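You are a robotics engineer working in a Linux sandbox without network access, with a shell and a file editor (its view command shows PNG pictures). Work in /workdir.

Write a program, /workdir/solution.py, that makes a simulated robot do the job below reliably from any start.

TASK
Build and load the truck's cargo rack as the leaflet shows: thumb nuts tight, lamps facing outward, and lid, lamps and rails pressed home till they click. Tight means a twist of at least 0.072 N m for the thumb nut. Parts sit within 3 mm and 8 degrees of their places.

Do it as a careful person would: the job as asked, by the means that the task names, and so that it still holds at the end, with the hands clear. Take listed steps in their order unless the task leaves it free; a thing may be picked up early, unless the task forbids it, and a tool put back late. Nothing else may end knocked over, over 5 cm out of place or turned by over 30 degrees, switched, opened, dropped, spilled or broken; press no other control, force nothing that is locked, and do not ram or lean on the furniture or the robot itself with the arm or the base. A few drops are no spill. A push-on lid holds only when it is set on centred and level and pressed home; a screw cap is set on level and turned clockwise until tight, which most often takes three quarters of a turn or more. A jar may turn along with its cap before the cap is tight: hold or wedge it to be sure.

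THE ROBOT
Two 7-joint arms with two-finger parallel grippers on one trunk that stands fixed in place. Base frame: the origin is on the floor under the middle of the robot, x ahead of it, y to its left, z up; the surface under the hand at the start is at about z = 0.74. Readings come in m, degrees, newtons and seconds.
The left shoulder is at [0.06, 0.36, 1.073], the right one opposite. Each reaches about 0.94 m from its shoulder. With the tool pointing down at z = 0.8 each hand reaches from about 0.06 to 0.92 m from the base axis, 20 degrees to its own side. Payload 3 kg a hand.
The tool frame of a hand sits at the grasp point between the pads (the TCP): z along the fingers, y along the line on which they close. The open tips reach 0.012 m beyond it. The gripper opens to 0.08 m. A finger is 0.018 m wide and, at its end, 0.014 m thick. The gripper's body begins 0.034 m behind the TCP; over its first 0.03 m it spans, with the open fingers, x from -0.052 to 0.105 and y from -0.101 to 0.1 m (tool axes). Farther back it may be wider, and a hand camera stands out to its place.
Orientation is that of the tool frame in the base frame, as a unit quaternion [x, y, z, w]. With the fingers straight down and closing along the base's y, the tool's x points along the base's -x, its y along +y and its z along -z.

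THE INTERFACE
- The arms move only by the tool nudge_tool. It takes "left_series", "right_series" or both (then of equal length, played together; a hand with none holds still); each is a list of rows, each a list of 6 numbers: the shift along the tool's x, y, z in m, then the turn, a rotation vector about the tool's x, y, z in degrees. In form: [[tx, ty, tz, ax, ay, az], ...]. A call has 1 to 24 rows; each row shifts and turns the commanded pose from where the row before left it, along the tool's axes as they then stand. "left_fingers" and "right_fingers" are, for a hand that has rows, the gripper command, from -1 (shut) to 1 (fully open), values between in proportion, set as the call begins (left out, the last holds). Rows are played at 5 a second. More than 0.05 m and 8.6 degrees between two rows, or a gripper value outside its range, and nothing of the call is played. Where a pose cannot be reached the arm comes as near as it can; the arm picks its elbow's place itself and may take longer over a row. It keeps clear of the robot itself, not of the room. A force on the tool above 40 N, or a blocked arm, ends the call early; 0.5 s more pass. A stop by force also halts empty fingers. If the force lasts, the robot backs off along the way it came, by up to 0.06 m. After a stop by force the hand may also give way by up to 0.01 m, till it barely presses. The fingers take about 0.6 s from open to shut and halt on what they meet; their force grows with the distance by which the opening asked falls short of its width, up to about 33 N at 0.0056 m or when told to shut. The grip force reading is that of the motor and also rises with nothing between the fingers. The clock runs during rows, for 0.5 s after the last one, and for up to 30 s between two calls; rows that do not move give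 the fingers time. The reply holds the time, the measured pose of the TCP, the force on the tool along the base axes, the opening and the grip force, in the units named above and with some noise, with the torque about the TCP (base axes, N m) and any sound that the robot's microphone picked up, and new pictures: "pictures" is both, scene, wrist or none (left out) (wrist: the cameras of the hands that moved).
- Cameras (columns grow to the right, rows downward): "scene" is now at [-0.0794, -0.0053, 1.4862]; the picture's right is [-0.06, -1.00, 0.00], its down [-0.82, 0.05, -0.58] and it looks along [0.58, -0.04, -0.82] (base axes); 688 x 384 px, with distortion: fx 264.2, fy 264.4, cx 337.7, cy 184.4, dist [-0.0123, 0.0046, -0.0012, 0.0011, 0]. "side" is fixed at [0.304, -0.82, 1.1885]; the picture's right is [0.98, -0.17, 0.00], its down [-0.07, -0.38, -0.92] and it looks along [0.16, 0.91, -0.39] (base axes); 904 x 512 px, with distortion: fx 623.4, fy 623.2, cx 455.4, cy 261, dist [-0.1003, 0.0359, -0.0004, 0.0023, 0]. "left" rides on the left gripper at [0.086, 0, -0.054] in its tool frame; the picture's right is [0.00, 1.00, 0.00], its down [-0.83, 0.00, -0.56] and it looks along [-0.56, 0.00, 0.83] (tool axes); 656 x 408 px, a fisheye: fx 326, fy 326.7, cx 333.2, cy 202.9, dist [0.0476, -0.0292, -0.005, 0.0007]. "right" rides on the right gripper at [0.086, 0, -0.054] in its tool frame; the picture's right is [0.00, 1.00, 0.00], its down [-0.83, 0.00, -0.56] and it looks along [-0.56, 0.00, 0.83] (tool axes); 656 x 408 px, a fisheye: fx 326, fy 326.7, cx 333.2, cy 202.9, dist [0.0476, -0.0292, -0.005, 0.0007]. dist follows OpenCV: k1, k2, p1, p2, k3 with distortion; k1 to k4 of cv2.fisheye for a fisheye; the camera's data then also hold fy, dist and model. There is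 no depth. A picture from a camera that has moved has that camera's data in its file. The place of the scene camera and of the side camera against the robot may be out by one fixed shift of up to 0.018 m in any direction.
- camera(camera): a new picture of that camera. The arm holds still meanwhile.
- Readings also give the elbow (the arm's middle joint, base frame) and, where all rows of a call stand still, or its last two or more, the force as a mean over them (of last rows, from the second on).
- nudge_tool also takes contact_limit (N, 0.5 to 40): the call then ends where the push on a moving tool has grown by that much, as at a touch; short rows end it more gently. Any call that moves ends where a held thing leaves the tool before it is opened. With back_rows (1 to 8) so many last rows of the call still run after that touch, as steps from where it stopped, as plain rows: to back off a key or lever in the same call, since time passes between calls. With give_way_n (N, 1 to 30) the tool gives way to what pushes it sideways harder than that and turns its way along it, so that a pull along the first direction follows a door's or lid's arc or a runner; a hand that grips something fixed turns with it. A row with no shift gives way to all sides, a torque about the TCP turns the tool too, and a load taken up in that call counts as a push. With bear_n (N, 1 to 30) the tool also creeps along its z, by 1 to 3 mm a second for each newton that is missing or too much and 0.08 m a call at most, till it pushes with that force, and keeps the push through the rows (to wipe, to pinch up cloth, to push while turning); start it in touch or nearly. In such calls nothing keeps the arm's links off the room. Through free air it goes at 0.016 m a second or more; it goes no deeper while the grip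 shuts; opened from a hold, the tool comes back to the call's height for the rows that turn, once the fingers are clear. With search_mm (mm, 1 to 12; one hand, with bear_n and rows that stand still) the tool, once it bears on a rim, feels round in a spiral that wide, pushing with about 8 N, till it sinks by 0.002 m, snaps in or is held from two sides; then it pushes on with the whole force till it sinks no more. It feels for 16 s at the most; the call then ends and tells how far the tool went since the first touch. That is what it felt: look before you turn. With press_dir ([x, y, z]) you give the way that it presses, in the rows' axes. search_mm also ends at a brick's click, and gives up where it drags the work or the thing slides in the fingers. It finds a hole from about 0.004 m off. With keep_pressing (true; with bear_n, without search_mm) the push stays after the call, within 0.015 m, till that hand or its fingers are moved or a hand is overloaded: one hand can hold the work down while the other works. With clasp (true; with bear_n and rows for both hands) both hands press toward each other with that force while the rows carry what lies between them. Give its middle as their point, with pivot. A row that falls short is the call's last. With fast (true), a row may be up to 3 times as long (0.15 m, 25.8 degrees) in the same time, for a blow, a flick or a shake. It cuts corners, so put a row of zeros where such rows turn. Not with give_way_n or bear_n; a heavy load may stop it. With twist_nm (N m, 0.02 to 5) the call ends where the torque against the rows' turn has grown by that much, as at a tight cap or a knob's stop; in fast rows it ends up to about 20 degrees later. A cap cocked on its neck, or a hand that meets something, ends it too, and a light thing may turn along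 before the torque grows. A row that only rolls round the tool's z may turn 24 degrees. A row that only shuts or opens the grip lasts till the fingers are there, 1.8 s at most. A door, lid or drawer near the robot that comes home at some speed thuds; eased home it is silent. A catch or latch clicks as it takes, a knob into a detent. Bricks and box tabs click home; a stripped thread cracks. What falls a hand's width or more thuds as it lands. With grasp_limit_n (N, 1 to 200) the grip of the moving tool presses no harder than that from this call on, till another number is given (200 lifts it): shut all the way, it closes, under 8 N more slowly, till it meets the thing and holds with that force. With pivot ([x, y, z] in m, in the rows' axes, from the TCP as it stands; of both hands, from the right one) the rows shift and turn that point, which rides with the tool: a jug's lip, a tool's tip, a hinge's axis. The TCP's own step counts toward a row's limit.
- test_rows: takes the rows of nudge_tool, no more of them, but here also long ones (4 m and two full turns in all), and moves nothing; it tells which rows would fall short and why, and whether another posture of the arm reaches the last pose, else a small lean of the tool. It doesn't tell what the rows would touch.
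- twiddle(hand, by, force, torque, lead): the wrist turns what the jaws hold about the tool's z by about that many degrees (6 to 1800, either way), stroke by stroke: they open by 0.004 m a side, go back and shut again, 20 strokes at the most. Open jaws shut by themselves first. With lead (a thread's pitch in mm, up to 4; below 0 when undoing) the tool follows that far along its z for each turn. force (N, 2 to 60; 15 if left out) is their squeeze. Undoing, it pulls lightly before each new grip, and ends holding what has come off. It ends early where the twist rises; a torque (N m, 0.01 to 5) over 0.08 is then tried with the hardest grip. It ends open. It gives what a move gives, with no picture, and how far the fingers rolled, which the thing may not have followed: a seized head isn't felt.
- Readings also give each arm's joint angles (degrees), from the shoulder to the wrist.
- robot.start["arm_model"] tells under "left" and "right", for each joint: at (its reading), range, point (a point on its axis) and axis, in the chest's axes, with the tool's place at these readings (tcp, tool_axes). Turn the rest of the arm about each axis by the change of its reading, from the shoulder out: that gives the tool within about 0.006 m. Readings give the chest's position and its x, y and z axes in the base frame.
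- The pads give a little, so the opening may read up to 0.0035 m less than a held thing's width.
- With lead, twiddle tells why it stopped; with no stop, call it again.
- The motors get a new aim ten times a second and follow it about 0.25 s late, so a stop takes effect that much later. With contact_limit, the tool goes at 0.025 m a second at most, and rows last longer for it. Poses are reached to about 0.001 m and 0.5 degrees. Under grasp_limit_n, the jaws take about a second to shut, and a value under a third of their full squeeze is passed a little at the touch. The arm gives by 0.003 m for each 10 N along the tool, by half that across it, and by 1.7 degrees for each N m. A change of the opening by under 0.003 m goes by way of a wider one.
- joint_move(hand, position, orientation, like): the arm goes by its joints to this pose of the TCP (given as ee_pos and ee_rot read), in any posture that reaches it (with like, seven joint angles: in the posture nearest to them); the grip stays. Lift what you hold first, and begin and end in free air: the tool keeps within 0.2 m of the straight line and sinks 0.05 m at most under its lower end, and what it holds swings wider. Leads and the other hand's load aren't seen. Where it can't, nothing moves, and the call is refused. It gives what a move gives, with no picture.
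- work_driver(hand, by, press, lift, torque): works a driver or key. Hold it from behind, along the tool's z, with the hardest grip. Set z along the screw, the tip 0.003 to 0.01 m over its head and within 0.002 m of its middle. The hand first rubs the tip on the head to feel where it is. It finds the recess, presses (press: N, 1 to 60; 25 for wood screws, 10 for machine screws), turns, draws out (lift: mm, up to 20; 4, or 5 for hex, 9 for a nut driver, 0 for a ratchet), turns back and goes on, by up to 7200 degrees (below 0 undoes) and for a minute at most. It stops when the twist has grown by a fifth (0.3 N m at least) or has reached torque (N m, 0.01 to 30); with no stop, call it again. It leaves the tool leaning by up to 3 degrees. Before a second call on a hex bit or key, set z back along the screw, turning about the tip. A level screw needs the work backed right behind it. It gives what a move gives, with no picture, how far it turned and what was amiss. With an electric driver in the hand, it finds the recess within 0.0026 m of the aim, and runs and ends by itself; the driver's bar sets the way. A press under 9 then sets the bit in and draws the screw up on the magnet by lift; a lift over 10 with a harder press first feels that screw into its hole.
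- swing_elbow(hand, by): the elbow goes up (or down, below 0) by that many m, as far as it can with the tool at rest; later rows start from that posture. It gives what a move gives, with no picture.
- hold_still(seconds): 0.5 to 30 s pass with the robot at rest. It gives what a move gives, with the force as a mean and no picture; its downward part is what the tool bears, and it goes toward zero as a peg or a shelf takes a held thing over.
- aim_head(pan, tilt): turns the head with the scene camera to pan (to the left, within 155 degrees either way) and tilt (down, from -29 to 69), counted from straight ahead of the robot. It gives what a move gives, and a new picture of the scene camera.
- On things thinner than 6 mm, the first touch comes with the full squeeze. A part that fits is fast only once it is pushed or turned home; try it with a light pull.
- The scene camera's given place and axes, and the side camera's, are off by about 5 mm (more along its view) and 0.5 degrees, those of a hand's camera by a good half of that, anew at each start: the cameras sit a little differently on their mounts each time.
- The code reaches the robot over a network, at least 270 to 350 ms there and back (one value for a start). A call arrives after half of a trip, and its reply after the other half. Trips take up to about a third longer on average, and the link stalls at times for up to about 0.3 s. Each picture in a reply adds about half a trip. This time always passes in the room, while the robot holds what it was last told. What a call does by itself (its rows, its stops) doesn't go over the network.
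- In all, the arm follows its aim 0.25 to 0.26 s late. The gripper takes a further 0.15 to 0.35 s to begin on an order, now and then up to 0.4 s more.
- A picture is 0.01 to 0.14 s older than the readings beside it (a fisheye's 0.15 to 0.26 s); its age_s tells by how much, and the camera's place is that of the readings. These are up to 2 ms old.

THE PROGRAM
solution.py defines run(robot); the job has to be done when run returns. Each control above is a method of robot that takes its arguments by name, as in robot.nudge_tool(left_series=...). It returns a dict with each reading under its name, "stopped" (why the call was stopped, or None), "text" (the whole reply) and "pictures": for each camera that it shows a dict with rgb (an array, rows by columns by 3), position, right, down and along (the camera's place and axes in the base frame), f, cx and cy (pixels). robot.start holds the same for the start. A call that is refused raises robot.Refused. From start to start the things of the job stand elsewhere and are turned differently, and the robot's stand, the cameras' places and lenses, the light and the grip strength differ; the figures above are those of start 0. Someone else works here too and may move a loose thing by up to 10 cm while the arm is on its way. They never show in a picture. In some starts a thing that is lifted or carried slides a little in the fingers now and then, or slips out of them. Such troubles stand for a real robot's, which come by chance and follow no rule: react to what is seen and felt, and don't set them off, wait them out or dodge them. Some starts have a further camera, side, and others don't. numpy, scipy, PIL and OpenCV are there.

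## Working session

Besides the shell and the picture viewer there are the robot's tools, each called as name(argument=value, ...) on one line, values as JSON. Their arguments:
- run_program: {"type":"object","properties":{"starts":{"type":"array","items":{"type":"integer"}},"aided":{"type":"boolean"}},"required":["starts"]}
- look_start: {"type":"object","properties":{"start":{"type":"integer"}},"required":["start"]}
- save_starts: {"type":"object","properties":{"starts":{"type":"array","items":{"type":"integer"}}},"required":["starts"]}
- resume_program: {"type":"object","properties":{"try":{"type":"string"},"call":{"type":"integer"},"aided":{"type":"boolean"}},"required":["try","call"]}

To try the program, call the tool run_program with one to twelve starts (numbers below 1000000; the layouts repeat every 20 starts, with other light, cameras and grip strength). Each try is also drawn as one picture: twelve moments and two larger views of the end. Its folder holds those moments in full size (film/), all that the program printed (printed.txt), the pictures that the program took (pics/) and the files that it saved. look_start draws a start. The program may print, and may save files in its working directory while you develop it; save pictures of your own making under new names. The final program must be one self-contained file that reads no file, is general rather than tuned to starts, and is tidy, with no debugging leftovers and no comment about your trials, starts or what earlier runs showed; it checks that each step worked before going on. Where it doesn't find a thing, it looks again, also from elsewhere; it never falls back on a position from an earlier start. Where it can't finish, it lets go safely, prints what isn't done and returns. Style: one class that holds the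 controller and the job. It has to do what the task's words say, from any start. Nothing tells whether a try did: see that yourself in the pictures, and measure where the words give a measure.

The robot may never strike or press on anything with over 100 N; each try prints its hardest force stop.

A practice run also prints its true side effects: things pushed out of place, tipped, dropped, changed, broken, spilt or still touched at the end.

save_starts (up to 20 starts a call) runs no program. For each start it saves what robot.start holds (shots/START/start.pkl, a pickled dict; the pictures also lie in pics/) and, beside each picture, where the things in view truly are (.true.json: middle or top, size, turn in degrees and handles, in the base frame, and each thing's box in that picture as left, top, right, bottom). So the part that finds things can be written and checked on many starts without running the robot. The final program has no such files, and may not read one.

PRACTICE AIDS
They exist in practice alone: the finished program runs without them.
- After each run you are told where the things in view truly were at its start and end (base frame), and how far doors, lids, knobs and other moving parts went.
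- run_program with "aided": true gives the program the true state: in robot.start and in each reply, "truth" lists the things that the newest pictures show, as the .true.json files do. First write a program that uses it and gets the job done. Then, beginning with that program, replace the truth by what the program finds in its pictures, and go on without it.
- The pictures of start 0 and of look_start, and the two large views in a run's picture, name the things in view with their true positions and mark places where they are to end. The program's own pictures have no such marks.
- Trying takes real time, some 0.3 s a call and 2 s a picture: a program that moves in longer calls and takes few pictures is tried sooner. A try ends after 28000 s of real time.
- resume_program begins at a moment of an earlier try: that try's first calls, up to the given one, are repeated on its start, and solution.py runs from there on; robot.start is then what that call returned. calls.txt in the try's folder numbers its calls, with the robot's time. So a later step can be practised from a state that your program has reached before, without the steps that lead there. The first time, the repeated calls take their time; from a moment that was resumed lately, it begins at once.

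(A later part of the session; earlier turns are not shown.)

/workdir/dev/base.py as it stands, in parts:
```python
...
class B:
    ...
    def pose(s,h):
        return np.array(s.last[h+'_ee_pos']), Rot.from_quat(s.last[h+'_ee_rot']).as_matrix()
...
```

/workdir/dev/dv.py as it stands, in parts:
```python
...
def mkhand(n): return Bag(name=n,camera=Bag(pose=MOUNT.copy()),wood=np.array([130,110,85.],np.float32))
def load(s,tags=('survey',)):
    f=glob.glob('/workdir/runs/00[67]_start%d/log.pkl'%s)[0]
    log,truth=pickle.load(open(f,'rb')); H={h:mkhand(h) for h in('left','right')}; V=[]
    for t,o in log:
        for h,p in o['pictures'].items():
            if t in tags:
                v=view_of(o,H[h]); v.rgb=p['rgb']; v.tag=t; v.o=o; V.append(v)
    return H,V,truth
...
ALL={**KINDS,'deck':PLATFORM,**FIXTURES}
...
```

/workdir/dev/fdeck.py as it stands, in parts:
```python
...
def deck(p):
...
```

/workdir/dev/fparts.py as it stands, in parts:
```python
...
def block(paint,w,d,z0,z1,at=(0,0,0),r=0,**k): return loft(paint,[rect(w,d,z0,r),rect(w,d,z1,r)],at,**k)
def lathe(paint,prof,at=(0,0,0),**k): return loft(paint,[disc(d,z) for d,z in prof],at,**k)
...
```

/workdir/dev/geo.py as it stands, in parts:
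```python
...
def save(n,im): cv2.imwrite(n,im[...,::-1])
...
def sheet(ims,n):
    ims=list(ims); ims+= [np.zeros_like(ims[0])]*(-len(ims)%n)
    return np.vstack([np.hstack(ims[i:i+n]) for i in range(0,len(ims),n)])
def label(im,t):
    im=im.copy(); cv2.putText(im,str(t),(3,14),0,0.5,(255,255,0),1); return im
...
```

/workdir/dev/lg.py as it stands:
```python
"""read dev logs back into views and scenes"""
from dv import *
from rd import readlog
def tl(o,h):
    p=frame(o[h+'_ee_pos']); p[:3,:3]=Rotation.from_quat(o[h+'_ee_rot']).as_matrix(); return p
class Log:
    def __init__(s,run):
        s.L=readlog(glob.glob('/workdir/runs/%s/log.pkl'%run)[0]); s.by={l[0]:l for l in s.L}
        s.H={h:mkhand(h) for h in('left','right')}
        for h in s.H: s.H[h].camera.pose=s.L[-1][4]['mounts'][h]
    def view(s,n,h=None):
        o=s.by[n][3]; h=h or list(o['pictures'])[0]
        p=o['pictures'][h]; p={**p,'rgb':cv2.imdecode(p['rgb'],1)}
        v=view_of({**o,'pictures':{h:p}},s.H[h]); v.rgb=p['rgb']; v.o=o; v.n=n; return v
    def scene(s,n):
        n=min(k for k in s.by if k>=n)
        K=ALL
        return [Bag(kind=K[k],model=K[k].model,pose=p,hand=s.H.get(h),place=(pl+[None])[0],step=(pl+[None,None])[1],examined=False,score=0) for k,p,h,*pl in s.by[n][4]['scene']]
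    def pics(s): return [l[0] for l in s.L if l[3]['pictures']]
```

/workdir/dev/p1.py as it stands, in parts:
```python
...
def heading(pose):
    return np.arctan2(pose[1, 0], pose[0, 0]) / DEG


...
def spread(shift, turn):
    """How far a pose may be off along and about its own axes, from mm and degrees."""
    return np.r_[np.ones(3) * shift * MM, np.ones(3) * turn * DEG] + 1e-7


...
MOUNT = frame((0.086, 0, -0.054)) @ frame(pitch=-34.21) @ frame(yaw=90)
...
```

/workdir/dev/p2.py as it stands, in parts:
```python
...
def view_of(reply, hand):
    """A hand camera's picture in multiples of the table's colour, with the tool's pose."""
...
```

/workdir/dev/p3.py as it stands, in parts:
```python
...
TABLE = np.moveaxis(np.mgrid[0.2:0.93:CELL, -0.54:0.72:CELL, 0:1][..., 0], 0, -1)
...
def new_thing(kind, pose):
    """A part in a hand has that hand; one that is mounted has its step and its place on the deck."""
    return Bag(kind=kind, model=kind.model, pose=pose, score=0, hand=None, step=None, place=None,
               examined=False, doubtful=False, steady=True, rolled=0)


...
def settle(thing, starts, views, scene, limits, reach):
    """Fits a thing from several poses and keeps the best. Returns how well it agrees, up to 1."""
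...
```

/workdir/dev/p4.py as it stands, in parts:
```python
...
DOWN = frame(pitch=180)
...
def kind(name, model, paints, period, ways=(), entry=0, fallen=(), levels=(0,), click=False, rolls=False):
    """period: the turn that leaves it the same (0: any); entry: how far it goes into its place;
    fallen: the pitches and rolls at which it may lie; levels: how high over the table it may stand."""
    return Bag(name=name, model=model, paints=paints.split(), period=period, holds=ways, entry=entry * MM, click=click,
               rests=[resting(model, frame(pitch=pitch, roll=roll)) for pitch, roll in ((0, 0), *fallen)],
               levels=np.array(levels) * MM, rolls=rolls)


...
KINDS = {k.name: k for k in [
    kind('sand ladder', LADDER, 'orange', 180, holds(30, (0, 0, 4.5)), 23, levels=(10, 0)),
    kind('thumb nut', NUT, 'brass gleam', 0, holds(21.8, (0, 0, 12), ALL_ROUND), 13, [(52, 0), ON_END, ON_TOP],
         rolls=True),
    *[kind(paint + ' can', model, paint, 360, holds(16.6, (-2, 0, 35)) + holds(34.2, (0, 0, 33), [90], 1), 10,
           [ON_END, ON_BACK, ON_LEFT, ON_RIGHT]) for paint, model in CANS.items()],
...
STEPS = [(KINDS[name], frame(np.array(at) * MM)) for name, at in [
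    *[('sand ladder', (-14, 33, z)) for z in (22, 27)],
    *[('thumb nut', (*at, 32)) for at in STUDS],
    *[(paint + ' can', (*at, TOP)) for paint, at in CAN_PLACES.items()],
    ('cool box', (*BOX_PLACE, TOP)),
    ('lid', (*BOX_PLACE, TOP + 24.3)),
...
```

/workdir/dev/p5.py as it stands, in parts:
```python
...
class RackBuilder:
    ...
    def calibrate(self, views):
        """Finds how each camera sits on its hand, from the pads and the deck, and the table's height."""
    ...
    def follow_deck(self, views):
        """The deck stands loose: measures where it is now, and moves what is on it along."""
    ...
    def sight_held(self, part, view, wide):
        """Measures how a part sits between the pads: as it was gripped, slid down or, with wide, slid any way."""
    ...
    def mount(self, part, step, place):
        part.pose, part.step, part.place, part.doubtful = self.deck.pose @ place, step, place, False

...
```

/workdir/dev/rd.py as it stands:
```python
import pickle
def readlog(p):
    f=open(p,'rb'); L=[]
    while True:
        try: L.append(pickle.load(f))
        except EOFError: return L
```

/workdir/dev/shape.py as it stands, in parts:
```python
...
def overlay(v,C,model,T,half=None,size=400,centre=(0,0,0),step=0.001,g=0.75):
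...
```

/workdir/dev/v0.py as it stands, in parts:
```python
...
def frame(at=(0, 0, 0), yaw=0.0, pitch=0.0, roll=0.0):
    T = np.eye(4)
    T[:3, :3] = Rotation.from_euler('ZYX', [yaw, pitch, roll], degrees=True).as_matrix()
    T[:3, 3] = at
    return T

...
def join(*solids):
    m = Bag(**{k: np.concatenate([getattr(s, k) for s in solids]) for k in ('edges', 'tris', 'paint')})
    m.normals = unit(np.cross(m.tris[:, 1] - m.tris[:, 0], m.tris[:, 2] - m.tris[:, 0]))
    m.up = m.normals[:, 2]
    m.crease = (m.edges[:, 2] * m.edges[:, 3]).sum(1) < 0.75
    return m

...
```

View /tmp/end0.png

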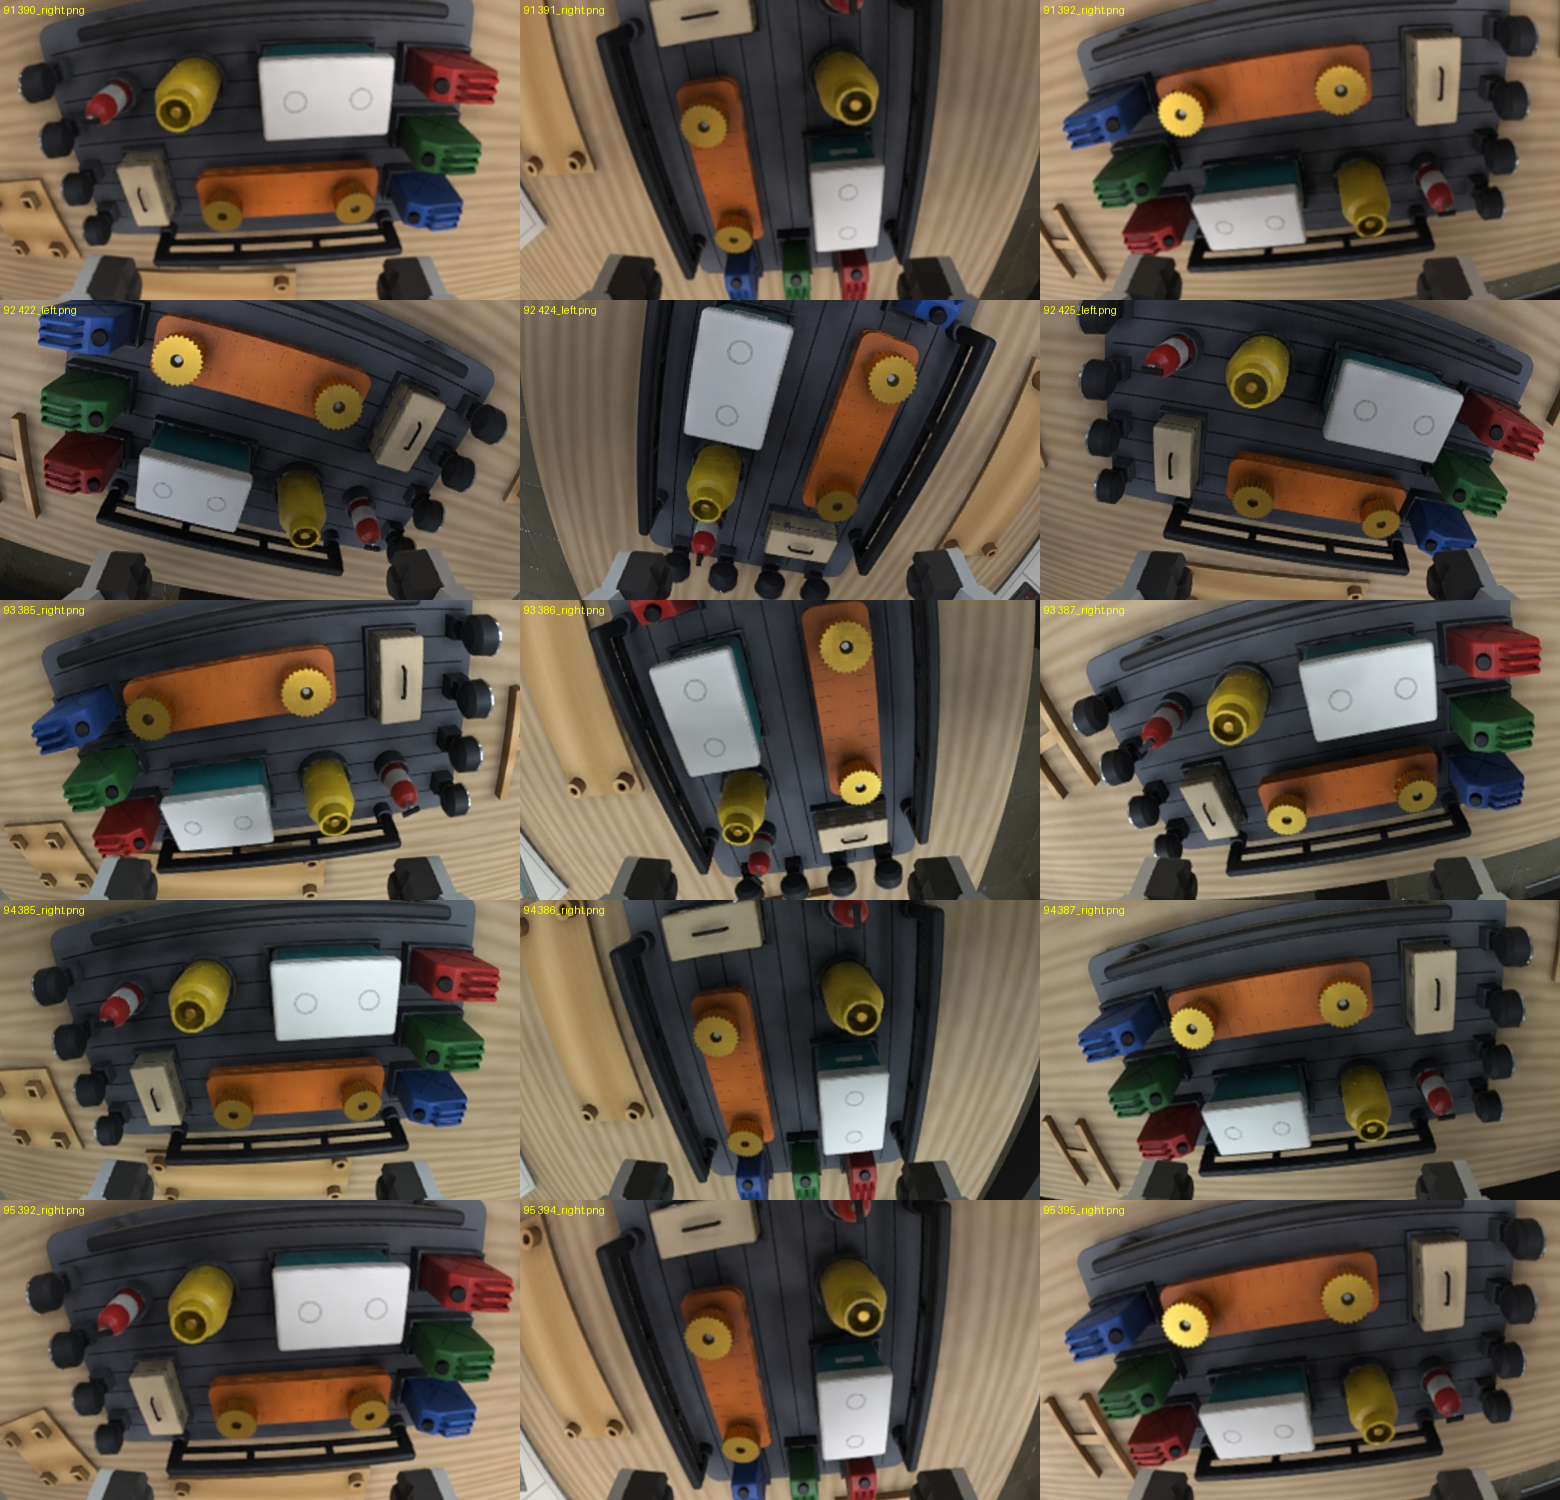

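View /tmp/end1.png

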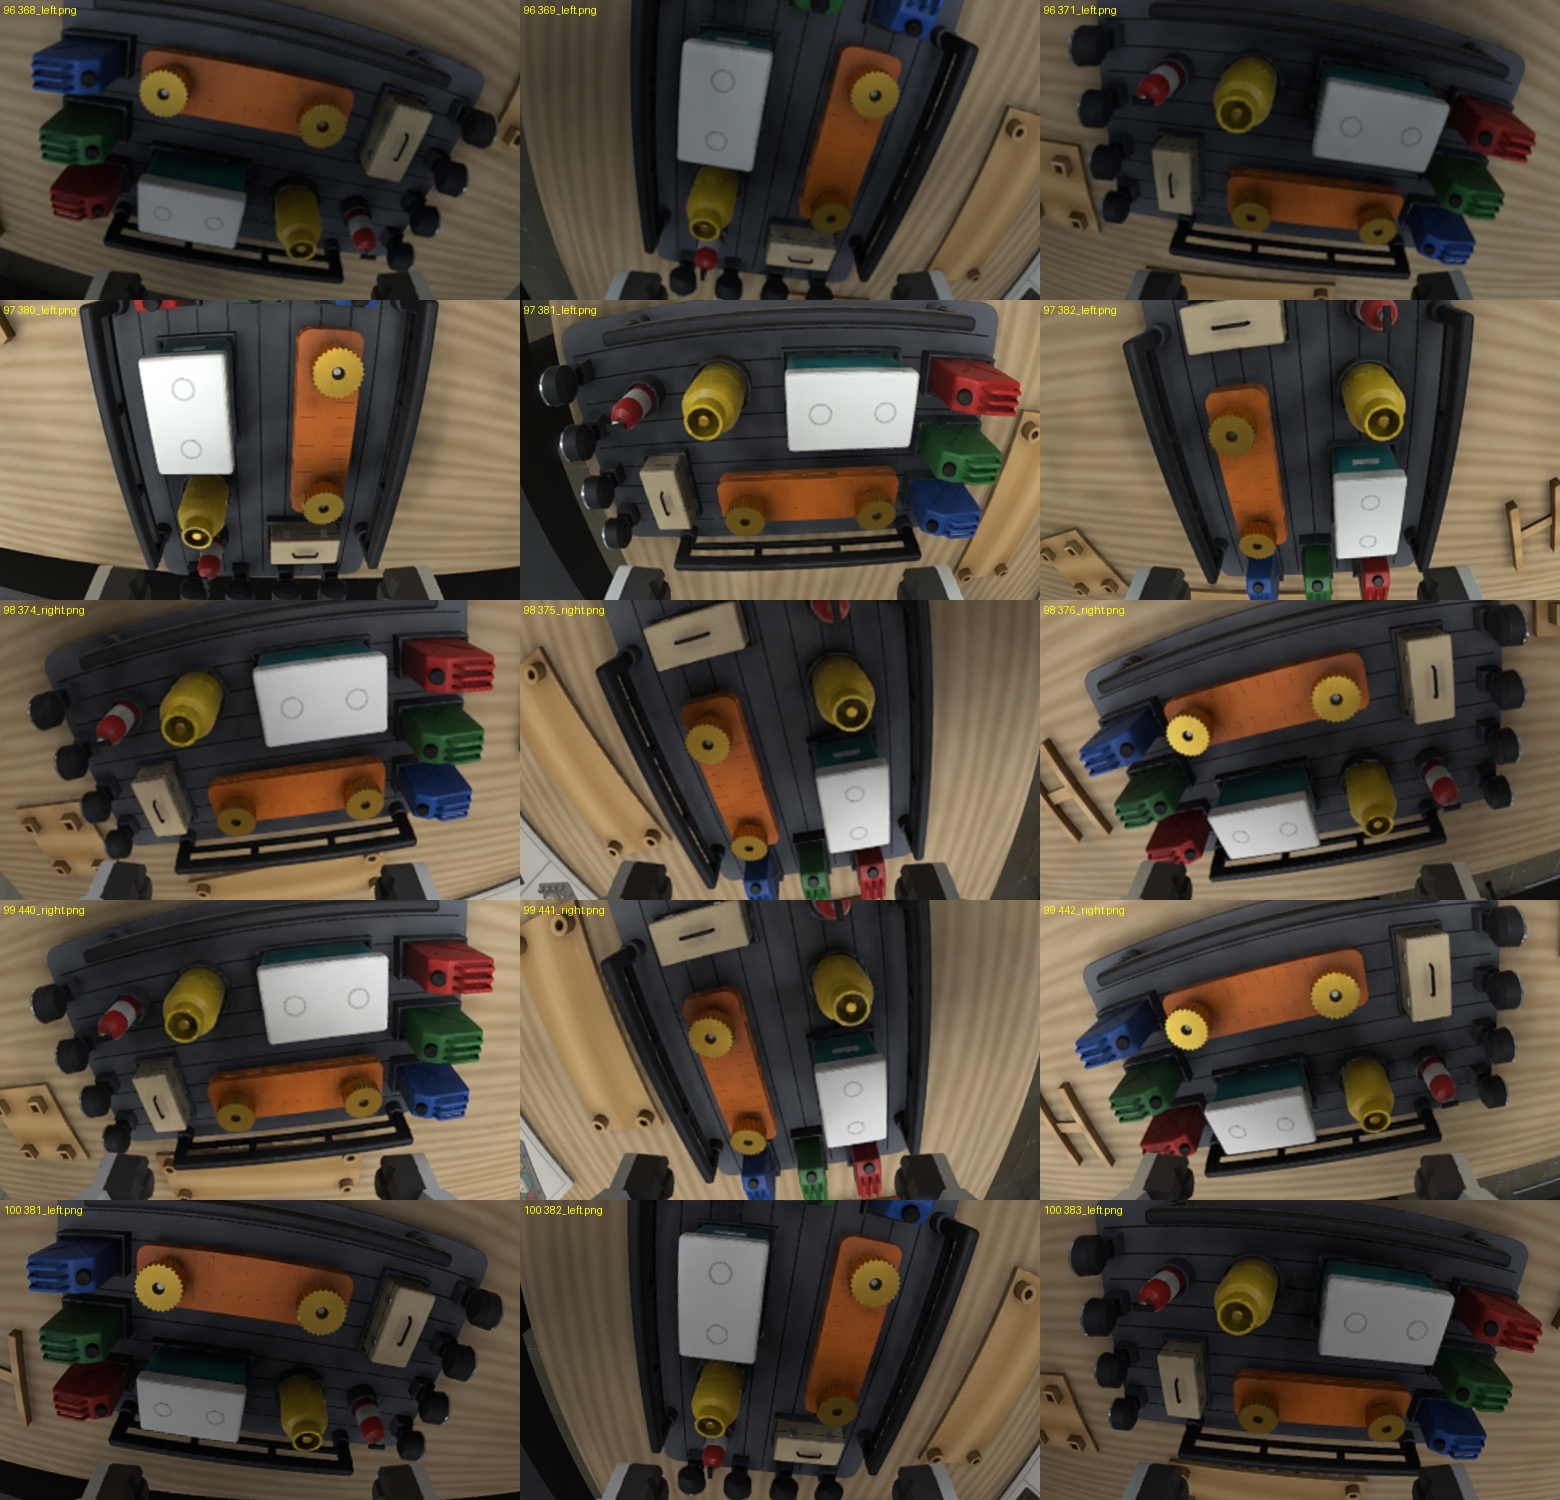

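```bash
cd /workdir/dev; cat dv.py exl.py fake.py | head -120; ls /workdir/runs/*/log.pkl | wc -l; ls -d /workdir/runs/01[2-9]* /workdir/runs/02* | xargs -n1 basename | tr '\n' ' '; nproc; free -g; df -h /workdir /tmp
```

```text
"""dev helpers"""
import pickle,glob,sys,time
for f in ('p1','p2','p3','p4','p5'):
    try: exec(open('/workdir/dev/%s.py'%f).read())
    except FileNotFoundError: pass
from geo import save,sheet,label,gam
np.set_printoptions(precision=2,suppress=True,linewidth=200)
def mkhand(n): return Bag(name=n,camera=Bag(pose=MOUNT.copy()),wood=np.array([130,110,85.],np.float32))
def load(s,tags=('survey',)):
    f=glob.glob('/workdir/runs/00[67]_start%d/log.pkl'%s)[0]
    log,truth=pickle.load(open(f,'rb')); H={h:mkhand(h) for h in('left','right')}; V=[]
    for t,o in log:
        for h,p in o['pictures'].items():
            if t in tags:
                v=view_of(o,H[h]); v.rgb=p['rgb']; v.tag=t; v.o=o; V.append(v)
    return H,V,truth
STARTS=[0,1,2,3,105,106,108,112,113,115,117,119]
def overlay(v,things,centre=None,half=None,size=400,g=0.75,scene=(),step=None):
    C=eye_pose(v); P=[]
    for t in things:
        G=seen_pose(v,t); X,_=outline(t.model,inv(G)[:3,3],step or (half/22 if half else 0.002)); c=apply(G,X)
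        P.append(c[trace(v,[*things,*scene],unit(c))[1]>norm(c,axis=1)-0.0008])
    c=np.concatenate(P) if P else np.zeros((0,3))
    if half is None:
        k=size/656; im=cv2.resize(gam(v.rgb,g),None,fx=k,fy=k,interpolation=cv2.INTER_CUBIC); uv=(pixels(v,c)+.5)*k-.5
    else:
        o=apply(seen_pose(v,things[0]),things[0].model.middle) if centre is None else apply(inv(C),centre)
        a=unit(o); up=C[2,:3]; r=unit(np.cross(a,up)); d=np.cross(a,r)
        s=(np.arange(size)-size/2+.5)*2*half/size
        m=pixels(v,o+s[None,:,None]*r+s[:,None,None]*d).astype(np.float32)
        im=gam(cv2.remap(v.rgb,m[...,0],m[...,1],cv2.INTER_CUBIC),g)
        q=c*(norm(o)/(c@a))[:,None]; uv=np.c_[q@r,q@d]*size/2/half+size/2-.5
    for u in uv:
        if np.all(abs(u)<5000): cv2.circle(im,(int(u[0]*16),int(u[1]*16)),10,(0,255,0),-1,cv2.LINE_AA,4)
    return im

MODELS={'cargo rack deck':DECK,'sand ladder':LADDER,'red jerry can':CANS['red'],'green jerry can':CANS['green'],'blue jerry can':CANS['blue'],'model cool box':BOX,'model gas bottle':BOTTLE,'model fire extinguisher':EXTINGUISHER,'model tool chest':CHEST,'thumb nut':NUT,'cool box lid':LID,'model spot lamp':LAMP}
def from_truth(t): return Bag(name=t['name'],model=MODELS[t['name']],pose=frame((*t['centre'][:2],t['foot_top_z'][0]),t['yaw']),hand=None)
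ALL={**KINDS,'deck':PLATFORM,**FIXTURES}
def note(*a): pass
from fk import *
def case(name):
    c=pickle.load(open(name if name[0]=='/' else '/tmp/ex/%s.pkl'%name,'rb'))
    job=RackBuilder.__new__(RackBuilder); job.scene=[]; job.done=set(); job.boards=np.zeros((0,3))
    for k,p,pl,st in c['scene']:
        t=new_thing(ALL[k],p); t.place=pl; t.step=st; job.scene.append(t)
    job.scene+=[new_thing(FIXTURES[k],p) for k,p in c['holders']]
    job.deck=job.scene[0]; job.table=job.deck.pose[2,3]; job.cells=c['cells'].astype(float); job.look_round=lambda p:c['views']
    return job,KINDS[c['kind']],c
"""offline smoke test: replay the survey of a logged run, then plan every step"""
from lg import *
def note(*a): a[0]=='found' and a[2]>0.4 or print('  ##',*[np.round(x,3) if isinstance(x,(float,np.ndarray)) else x for x in a])
import builtins
run=sys.argv[1]; L=Log(run)
st=pickle.load(open('/workdir/shots/%d/start.pkl'%(int(run.split('start')[1])%20),'rb'))
class R:
    start=st; Refused=KeyError; n=0
    def nudge_tool(s,**kw):
        s.n+=1; o=L.by[s.n][3]
        return {**o,'pictures':{h:{**p,'rgb':cv2.imdecode(p['rgb'],1)} for h,p in o['pictures'].items()}}
RackBuilder.take_stock.__globals__['note']=note
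job=RackBuilder(R()); t=time.time()
import os
if os.path.exists('/tmp/st_%s.pkl'%run) and len(sys.argv)<3:
    job.table,job.boards,job.spots,sc=pickle.load(open('/tmp/st_%s.pkl'%run,'rb')); job.scene=[new_thing({**KINDS,'deck':PLATFORM}[k],p) for k,p in sc]; job.deck=job.scene[0]
else:
    job.take_stock(); pickle.dump((job.table,job.boards,job.spots,[(t.kind.name,t.pose) for t in job.scene]),open('/tmp/st_%s.pkl'%run,'wb'))
for k,(sort,place) in enumerate(STEPS):
    t=time.time()
    goals=[(job.deck.pose@place@frame(yaw=turn),0) for turn in range(0,360,sort.period or 30)]
    part,way=min(((p,job.plan(p,goals)) for p in job.scene if p.kind is sort and p.step is None),key=lambda c:c[1].cost+200*min(0.08,norm([(job.deck.pose@at)[:3,3] for o,at in STEPS if o is sort]-c[0].pose[:3,3],axis=1).min()))
    if way.cost==np.inf: print(sort.name,'INF',part.pose[:3,3]); job.mount(part,k,place); continue
    if way.cost>10: print(sort.name,np.round((inv(job.deck.pose)@job.deck.pose@way.grip.pose)[:3,3]*1000),way.hand.name,'%.1f'%way.cost,'lean %.0f w%.0f'%(180-tilt(part.pose@way.grip.pose),way.grip.width*1000),'%.1fs'%(time.time()-t))
    if way.cost>10:
        for nm,pose,more in (('pick',part.pose,10),('place',way.goal,4)):
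            b=hand_boxes(way.grip.width,way.grip.width+more*MM); tool=pose@way.grip.pose
            print('    ',nm,tool[:3,3],[(t.kind.name,round(g*1000,1)) for t in job.scene if t is not part for g in [clearance(tool,b,surface(t))] if g<0.008],'boards %.1f'%(clearance(tool,b,job.boards)*1000))
    job.mount(part,k,inv(job.deck.pose)@way.goal)
    if 'nut' in sort.name: h,y=job.sweep(apply(part.pose,[0,0,0.0175]),0.029); np.ptp(y)<200 and print('   sweep',h.name,y[0],y[-1])
85
012_start24 012_start25 012_start26 012_start27 012_start28 012_start29 013_start0 013_start1 013_start2 013_start3 013_start4 013_start5 014_start30 014_start31 014_start32 014_start33 014_start34 014_start35 015_start10 016_start46 016_start50 016_start51 016_start54 016_start56 016_start57 016_start58 016_start59 017_start20 017_start21 017_start22 017_start23 017_start47 017_start48 018_start0 019_start63 019_start66 019_start68 019_start70 019_start75 019_start76 020_start60 020_start61 020_start62 020_start67 020_start69 020_start71 020_start72 020_start78 021_start81 021_start82 021_start83 021_start84 021_start85 021_start86 021_start87 021_start88 021_start89 021_start90 022_start72 023_start72 024_start69 025_start67 026_start82 027_start61 028_start67 029_start100 029_start91 029_start92 029_start93 029_start94 029_start95 029_start96 029_start97 029_start98 029_start99 2
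               total        used        free      shared  buff/cache   available
Mem:               3           0           3           0           0           3
Swap:              0           0           0
Filesystem      Size  Used Avail Use% Mounted on
/dev/vda        252G   12G   71G  14% /
/dev/vda        252G   12G   71G  14% /
```

```bash
cd /workdir/dev; export OMP_NUM_THREADS=1 OPENBLAS_NUM_THREADS=1; cat > lv1.py <<'E'
"""collect held and released views of the extinguisher"""
from lg import *
import json,os
from PIL import Image
out=[]
def pack(run,tag,v,scene):
    out.append((run,tag,v,[(t.kind.name,t.pose,bool(t.hand),t.place,t.step) for t in scene]))
for d in sorted(glob.glob('/workdir/runs/01[469]_*')+glob.glob('/workdir/runs/021_*')):
    run=d.split('/')[-1]; L=Log(run); got=set()
    for n in L.pics():
        if n+1 not in L.by: continue
        try: sc=L.scene(n+1); s0=L.scene(n)
        except Exception as e: break
        e=[t for t in s0 if t.kind.name=='extinguisher']
        if not e: continue
        tag='held' if e[0].hand else 'free' if e[0].place is not None else None
        if tag and tag not in got:
            got.add(tag); v=L.view(n); v.o=None; pack(run,tag,v,sc)
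    print(run,got,flush=True)
# start 93, which has no log
d='/workdir/runs/029_start93/pics/'
H={h:mkhand(h) for h in('left','right')}
def V(n,h,w):
    j=json.load(open(d+'%03d_%s.json'%(n,h))); j['rgb']=np.array(Image.open(d+'%03d_%s.png'%(n,h)).convert('RGB'))
    C=frame(j['position']); C[:3,:3]=Rotation.from_matrix(np.array([j[k] for k in('right','down','along')]).T).as_matrix()
    v=view_of({'pictures':{h:j},h+'_ee_pos':(C@inv(MOUNT))[:3,3],h+'_gripper_width':w},H[h]); v.rgb=j['rgb']; return v
job=RackBuilder.__new__(RackBuilder); job.hands=list(H.values()); job.table=0.74; job.cells=TABLE+[0,0,0.74]; job.scene=[]
job.calibrate([V(n,h,0.08) for n in (1,2,4,5,7,8) for h in H])
job.deck.pose=frame((0.560,-0.016,job.table),91)
for k,(sort,place) in enumerate(STEPS[:10]):
    t=new_thing(sort,place); job.scene.append(t); job.mount(t,k,place)
e=new_thing(KINDS['extinguisher'],np.eye(4)); v=V(283,'right',0.0127); job.scene.append(e)
e.hand=H['right']; e.gripped=e.pose=inv(frame((0,0,0.031),0)@DOWN)
job.follow_deck([v]); print(inv(v.tool)@job.deck.pose)
e.gripped=e.pose=inv(frame((0,0,0.031),0 if (inv(v.tool)@job.deck.pose)[0,0]<0 else 180)@DOWN)
job.sight_held(e,v,False); pack('029_start93','held',v,job.scene)
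e.hand=None; job.mount(e,10,STEPS[10][1]); v=V(288,'right',0.017); job.follow_deck([v]); pack('029_start93','free',v,job.scene)
for _,_,v,_ in out: v.image=v.image.astype(np.float16)
pickle.dump(out,open('/tmp/lever.pkl','wb'))
E
time python3 lv1.py 2>&1 | tail -40
```

```text
014_start30 set()
014_start31 {'held', 'free'}
014_start32 {'held', 'free'}
014_start33 set()
014_start34 set()
014_start35 {'held', 'free'}
016_start46 {'held', 'free'}
016_start50 {'held', 'free'}
016_start51 {'held', 'free'}
016_start54 {'held', 'free'}
016_start56 {'held', 'free'}
016_start57 {'held', 'free'}
016_start58 {'held', 'free'}
016_start59 {'held', 'free'}
019_start63 {'held', 'free'}
019_start66 {'held', 'free'}
019_start68 {'held', 'free'}
019_start70 {'held', 'free'}
019_start75 {'held', 'free'}
019_start76 {'held', 'free'}
021_start81 {'held', 'free'}
021_start82 set()
021_start83 {'held', 'free'}
021_start84 {'held', 'free'}
021_start85 {'held', 'free'}
021_start86 {'held', 'free'}
021_start87 {'held', 'free'}
021_start88 {'held', 'free'}
021_start89 {'held', 'free'}
021_start90 {'held', 'free'}
[[-1.    0.01  0.    0.07]
 [ 0.01  1.    0.    0.03]
 [-0.    0.   -1.    0.07]
 [ 0.    0.    0.    1.  ]]
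real	0m31.551s
user	0m29.197s
sys	0m2.045s
```

```bash
cd /workdir/dev; export OMP_NUM_THREADS=1 OPENBLAS_NUM_THREADS=1; cat > lv2.py <<'E'
from lg import *
D=pickle.load(open('/tmp/lever.pkl','rb'))
CYL=join(lathe('red', [(13.8, 0), (13.8, 15.7)]), lathe('white', [(13.8, 15.7), (13.8, 27)]),
    lathe('red', [(13.8, 27), (13.8, 33.8), (5.3, 40)]), lathe('steel', [(4.6, 40), (4.6, 44.5)]))
LEV=join(block('black', 9.8, 2.8, 44.5, 46.1, (-1, 0, 0)))
def cases():
    for run,tag,v,sc in D:
        v.image=v.image.astype(np.float32); scene=[]
        for k,p,h,pl,st in sc:
            t=new_thing(ALL[k],p); t.hand=v.hand if h else None; t.place=pl; t.step=st; scene.append(t)
        e=[t for t in scene if t.kind.name=='extinguisher'][0]
        yield run,tag,v,scene,e
def measure(part,v,scene,pre=0):
    body,lever=(Bag(**{**vars(part),'model':m}) for m in (CYL,LEV))
    others=[t for t in scene if t is not part]
    settle(body,[part.pose],[v],others,spread((0.5,0.5,1),(1,1,0)),4)
    starts=[body.pose@frame(yaw=t+pre) for t in range(-75,91,15)]
    s=settle(lever,starts,[v],[body,*others],spread((0.5,0.5,0.3),(0,0,10)),4)
    return s,heading(inv(part.pose)@lever.pose),lever,body,others
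if __name__=='__main__':
  ims=[]
  for run,tag,v,scene,e in cases():
    t=time.time(); s,a,lever,body,others=measure(e,v,scene,7)
    print(run,tag,'%.2f %6.1f'%(s,a),(inv(body.pose)@lever.pose)[:3,3]*1000,'%.1fs'%(time.time()-t))
    im=overlay(v,[lever],half=0.012,size=150,step=0.0012); ims.append(label(im,'%s %.0f'%(run[-2:],a)))
  save('/tmp/a.png',sheet(ims,10))
E
time python3 lv2.py
```

```text
014_start31 held 0.38    0.8 [-0.07  0.07  0.13] 0.3s
014_start31 free 0.48    3.0 [ 0.02 -0.33 -0.03] 0.2s
014_start32 held 0.51    0.9 [-0.14 -0.02  0.08] 0.2s
014_start32 free 0.46    0.2 [ 0.19  0.14 -0.07] 0.2s
014_start35 held 0.49   -1.6 [ 0.05 -0.01 -0.16] 0.3s
014_start35 free 0.47   -0.6 [-0.13 -0.51 -0.13] 0.2s
016_start46 held 0.44   -3.1 [-0.03 -0.06  0.22] 0.3s
016_start46 free 0.49   -0.6 [-0.01 -0.46 -0.15] 0.2s
016_start50 held 0.55   -0.7 [ 0.03 -0.16 -0.01] 0.3s
016_start50 free 0.37    3.0 [-0.2  -0.04  0.02] 0.2s
016_start51 held 0.39   -0.5 [-0.06  0.11  0.07] 0.3s
016_start51 free 0.31   13.2 [ 0.27 -0.17 -0.08] 0.2s
016_start54 held 0.44   -1.0 [-0.16 -0.05  0.11] 0.3s
016_start54 free 0.47   -1.9 [-0.11 -0.08  0.01] 0.2s
016_start56 held 0.24    4.9 [-0.25 -0.06 -0.02] 0.2s
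016_start56 free 0.47    6.0 [ 0.17  0.28 -0.05] 0.2s
016_start57 held 0.35    0.2 [ 0.21 -0.01  0.11] 0.2s
016_start57 free 0.47   -1.5 [-0.31 -0.12 -0.07] 0.2s
016_start58 held 0.49   -1.6 [-0.02 -0.01 -0.03] 0.3s
016_start58 free 0.55   -2.4 [ 0.52  0.32 -0.17] 0.2s
016_start59 held 0.53    2.2 [-0.23 -0.22 -0.1 ] 0.2s
016_start59 free 0.55    0.4 [ 0.12  0.14 -0.07] 0.2s
019_start63 held 0.53    1.3 [-0.17 -0.09  0.08] 0.2s
019_start63 free 0.50    1.2 [-0.16  0.3  -0.01] 0.2s
019_start66 held 0.52    0.3 [ 0.02 -0.11  0.01] 0.3s
019_start66 free 0.50    2.1 [-0.36 -0.31 -0.1 ] 0.2s
019_start68 held 0.37    5.7 [-0.12 -0.11 -0.1 ] 0.3s
019_start68 free 0.52    5.8 [ 0.24 -0.42 -0.14] 0.2s
019_start70 held 0.53    0.0 [ 0.05 -0.05 -0.14] 0.3s
019_start70 free 0.46    1.2 [-0.04 -0.23 -0.08] 0.2s
019_start75 held 0.49   -0.3 [ 0.05 -0.21  0.06] 0.3s
019_start75 free 0.48   -0.2 [-0.12 -0.52 -0.14] 0.2s
019_start76 held 0.31   -0.2 [-0.13 -0.1   0.06] 0.2s
019_start76 free 0.56    1.2 [ 0.26  0.14 -0.1 ] 0.2s
021_start81 held 0.47   -3.8 [0.04 0.16 0.02] 0.3s
021_start81 free 0.51   -3.3 [-0.08 -0.66 -0.16] 0.2s
021_start83 held 0.51    0.5 [-0.23 -0.06  0.03] 0.2s
021_start83 free 0.45    3.0 [ 0.19 -0.05 -0.04] 0.2s
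021_start84 held 0.44    0.3 [ 0.05 -0.01  0.02] 0.2s
021_start84 free 0.41    1.0 [-0.08 -0.5  -0.11] 0.2s
021_start85 held 0.40   -1.8 [-0.03  0.04  0.09] 0.3s
021_start85 free 0.33  -12.0 [ 0.39 -0.35 -0.13] 0.2s
021_start86 held 0.54   -0.6 [ 0.02 -0.29  0.04] 0.3s
021_start86 free 0.49    0.5 [-0.12  0.16  0.06] 0.2s
021_start87 held 0.51   -0.8 [0.04 0.01 0.06] 0.3s
021_start87 free 0.46   -1.3 [-0.25 -0.6  -0.18] 0.2s
021_start88 held 0.46   -0.4 [-0.17  0.02  0.02] 0.3s
021_start88 free 0.51   -0.0 [-0.   -0.17 -0.07] 0.2s
021_start89 held 0.31   -2.6 [ 0.03 -0.07 -0.11] 0.3s
021_start89 free 0.47    1.0 [ 0.09 -0.43 -0.09] 0.2s
021_start90 held 0.57   -2.4 [ 0.05 -0.1   0.09] 0.3s
021_start90 free 0.46    0.7 [-0.39 -0.52 -0.16] 0.2s
029_start93 held 0.18   -8.0 [ 0.55 -0.04  0.45] 0.2s
029_start93 free 0.47   21.4 [-0.12 -0.01 -0.02] 0.2s
real	0m12.842s
user	0m12.625s
sys	0m0.208s
```

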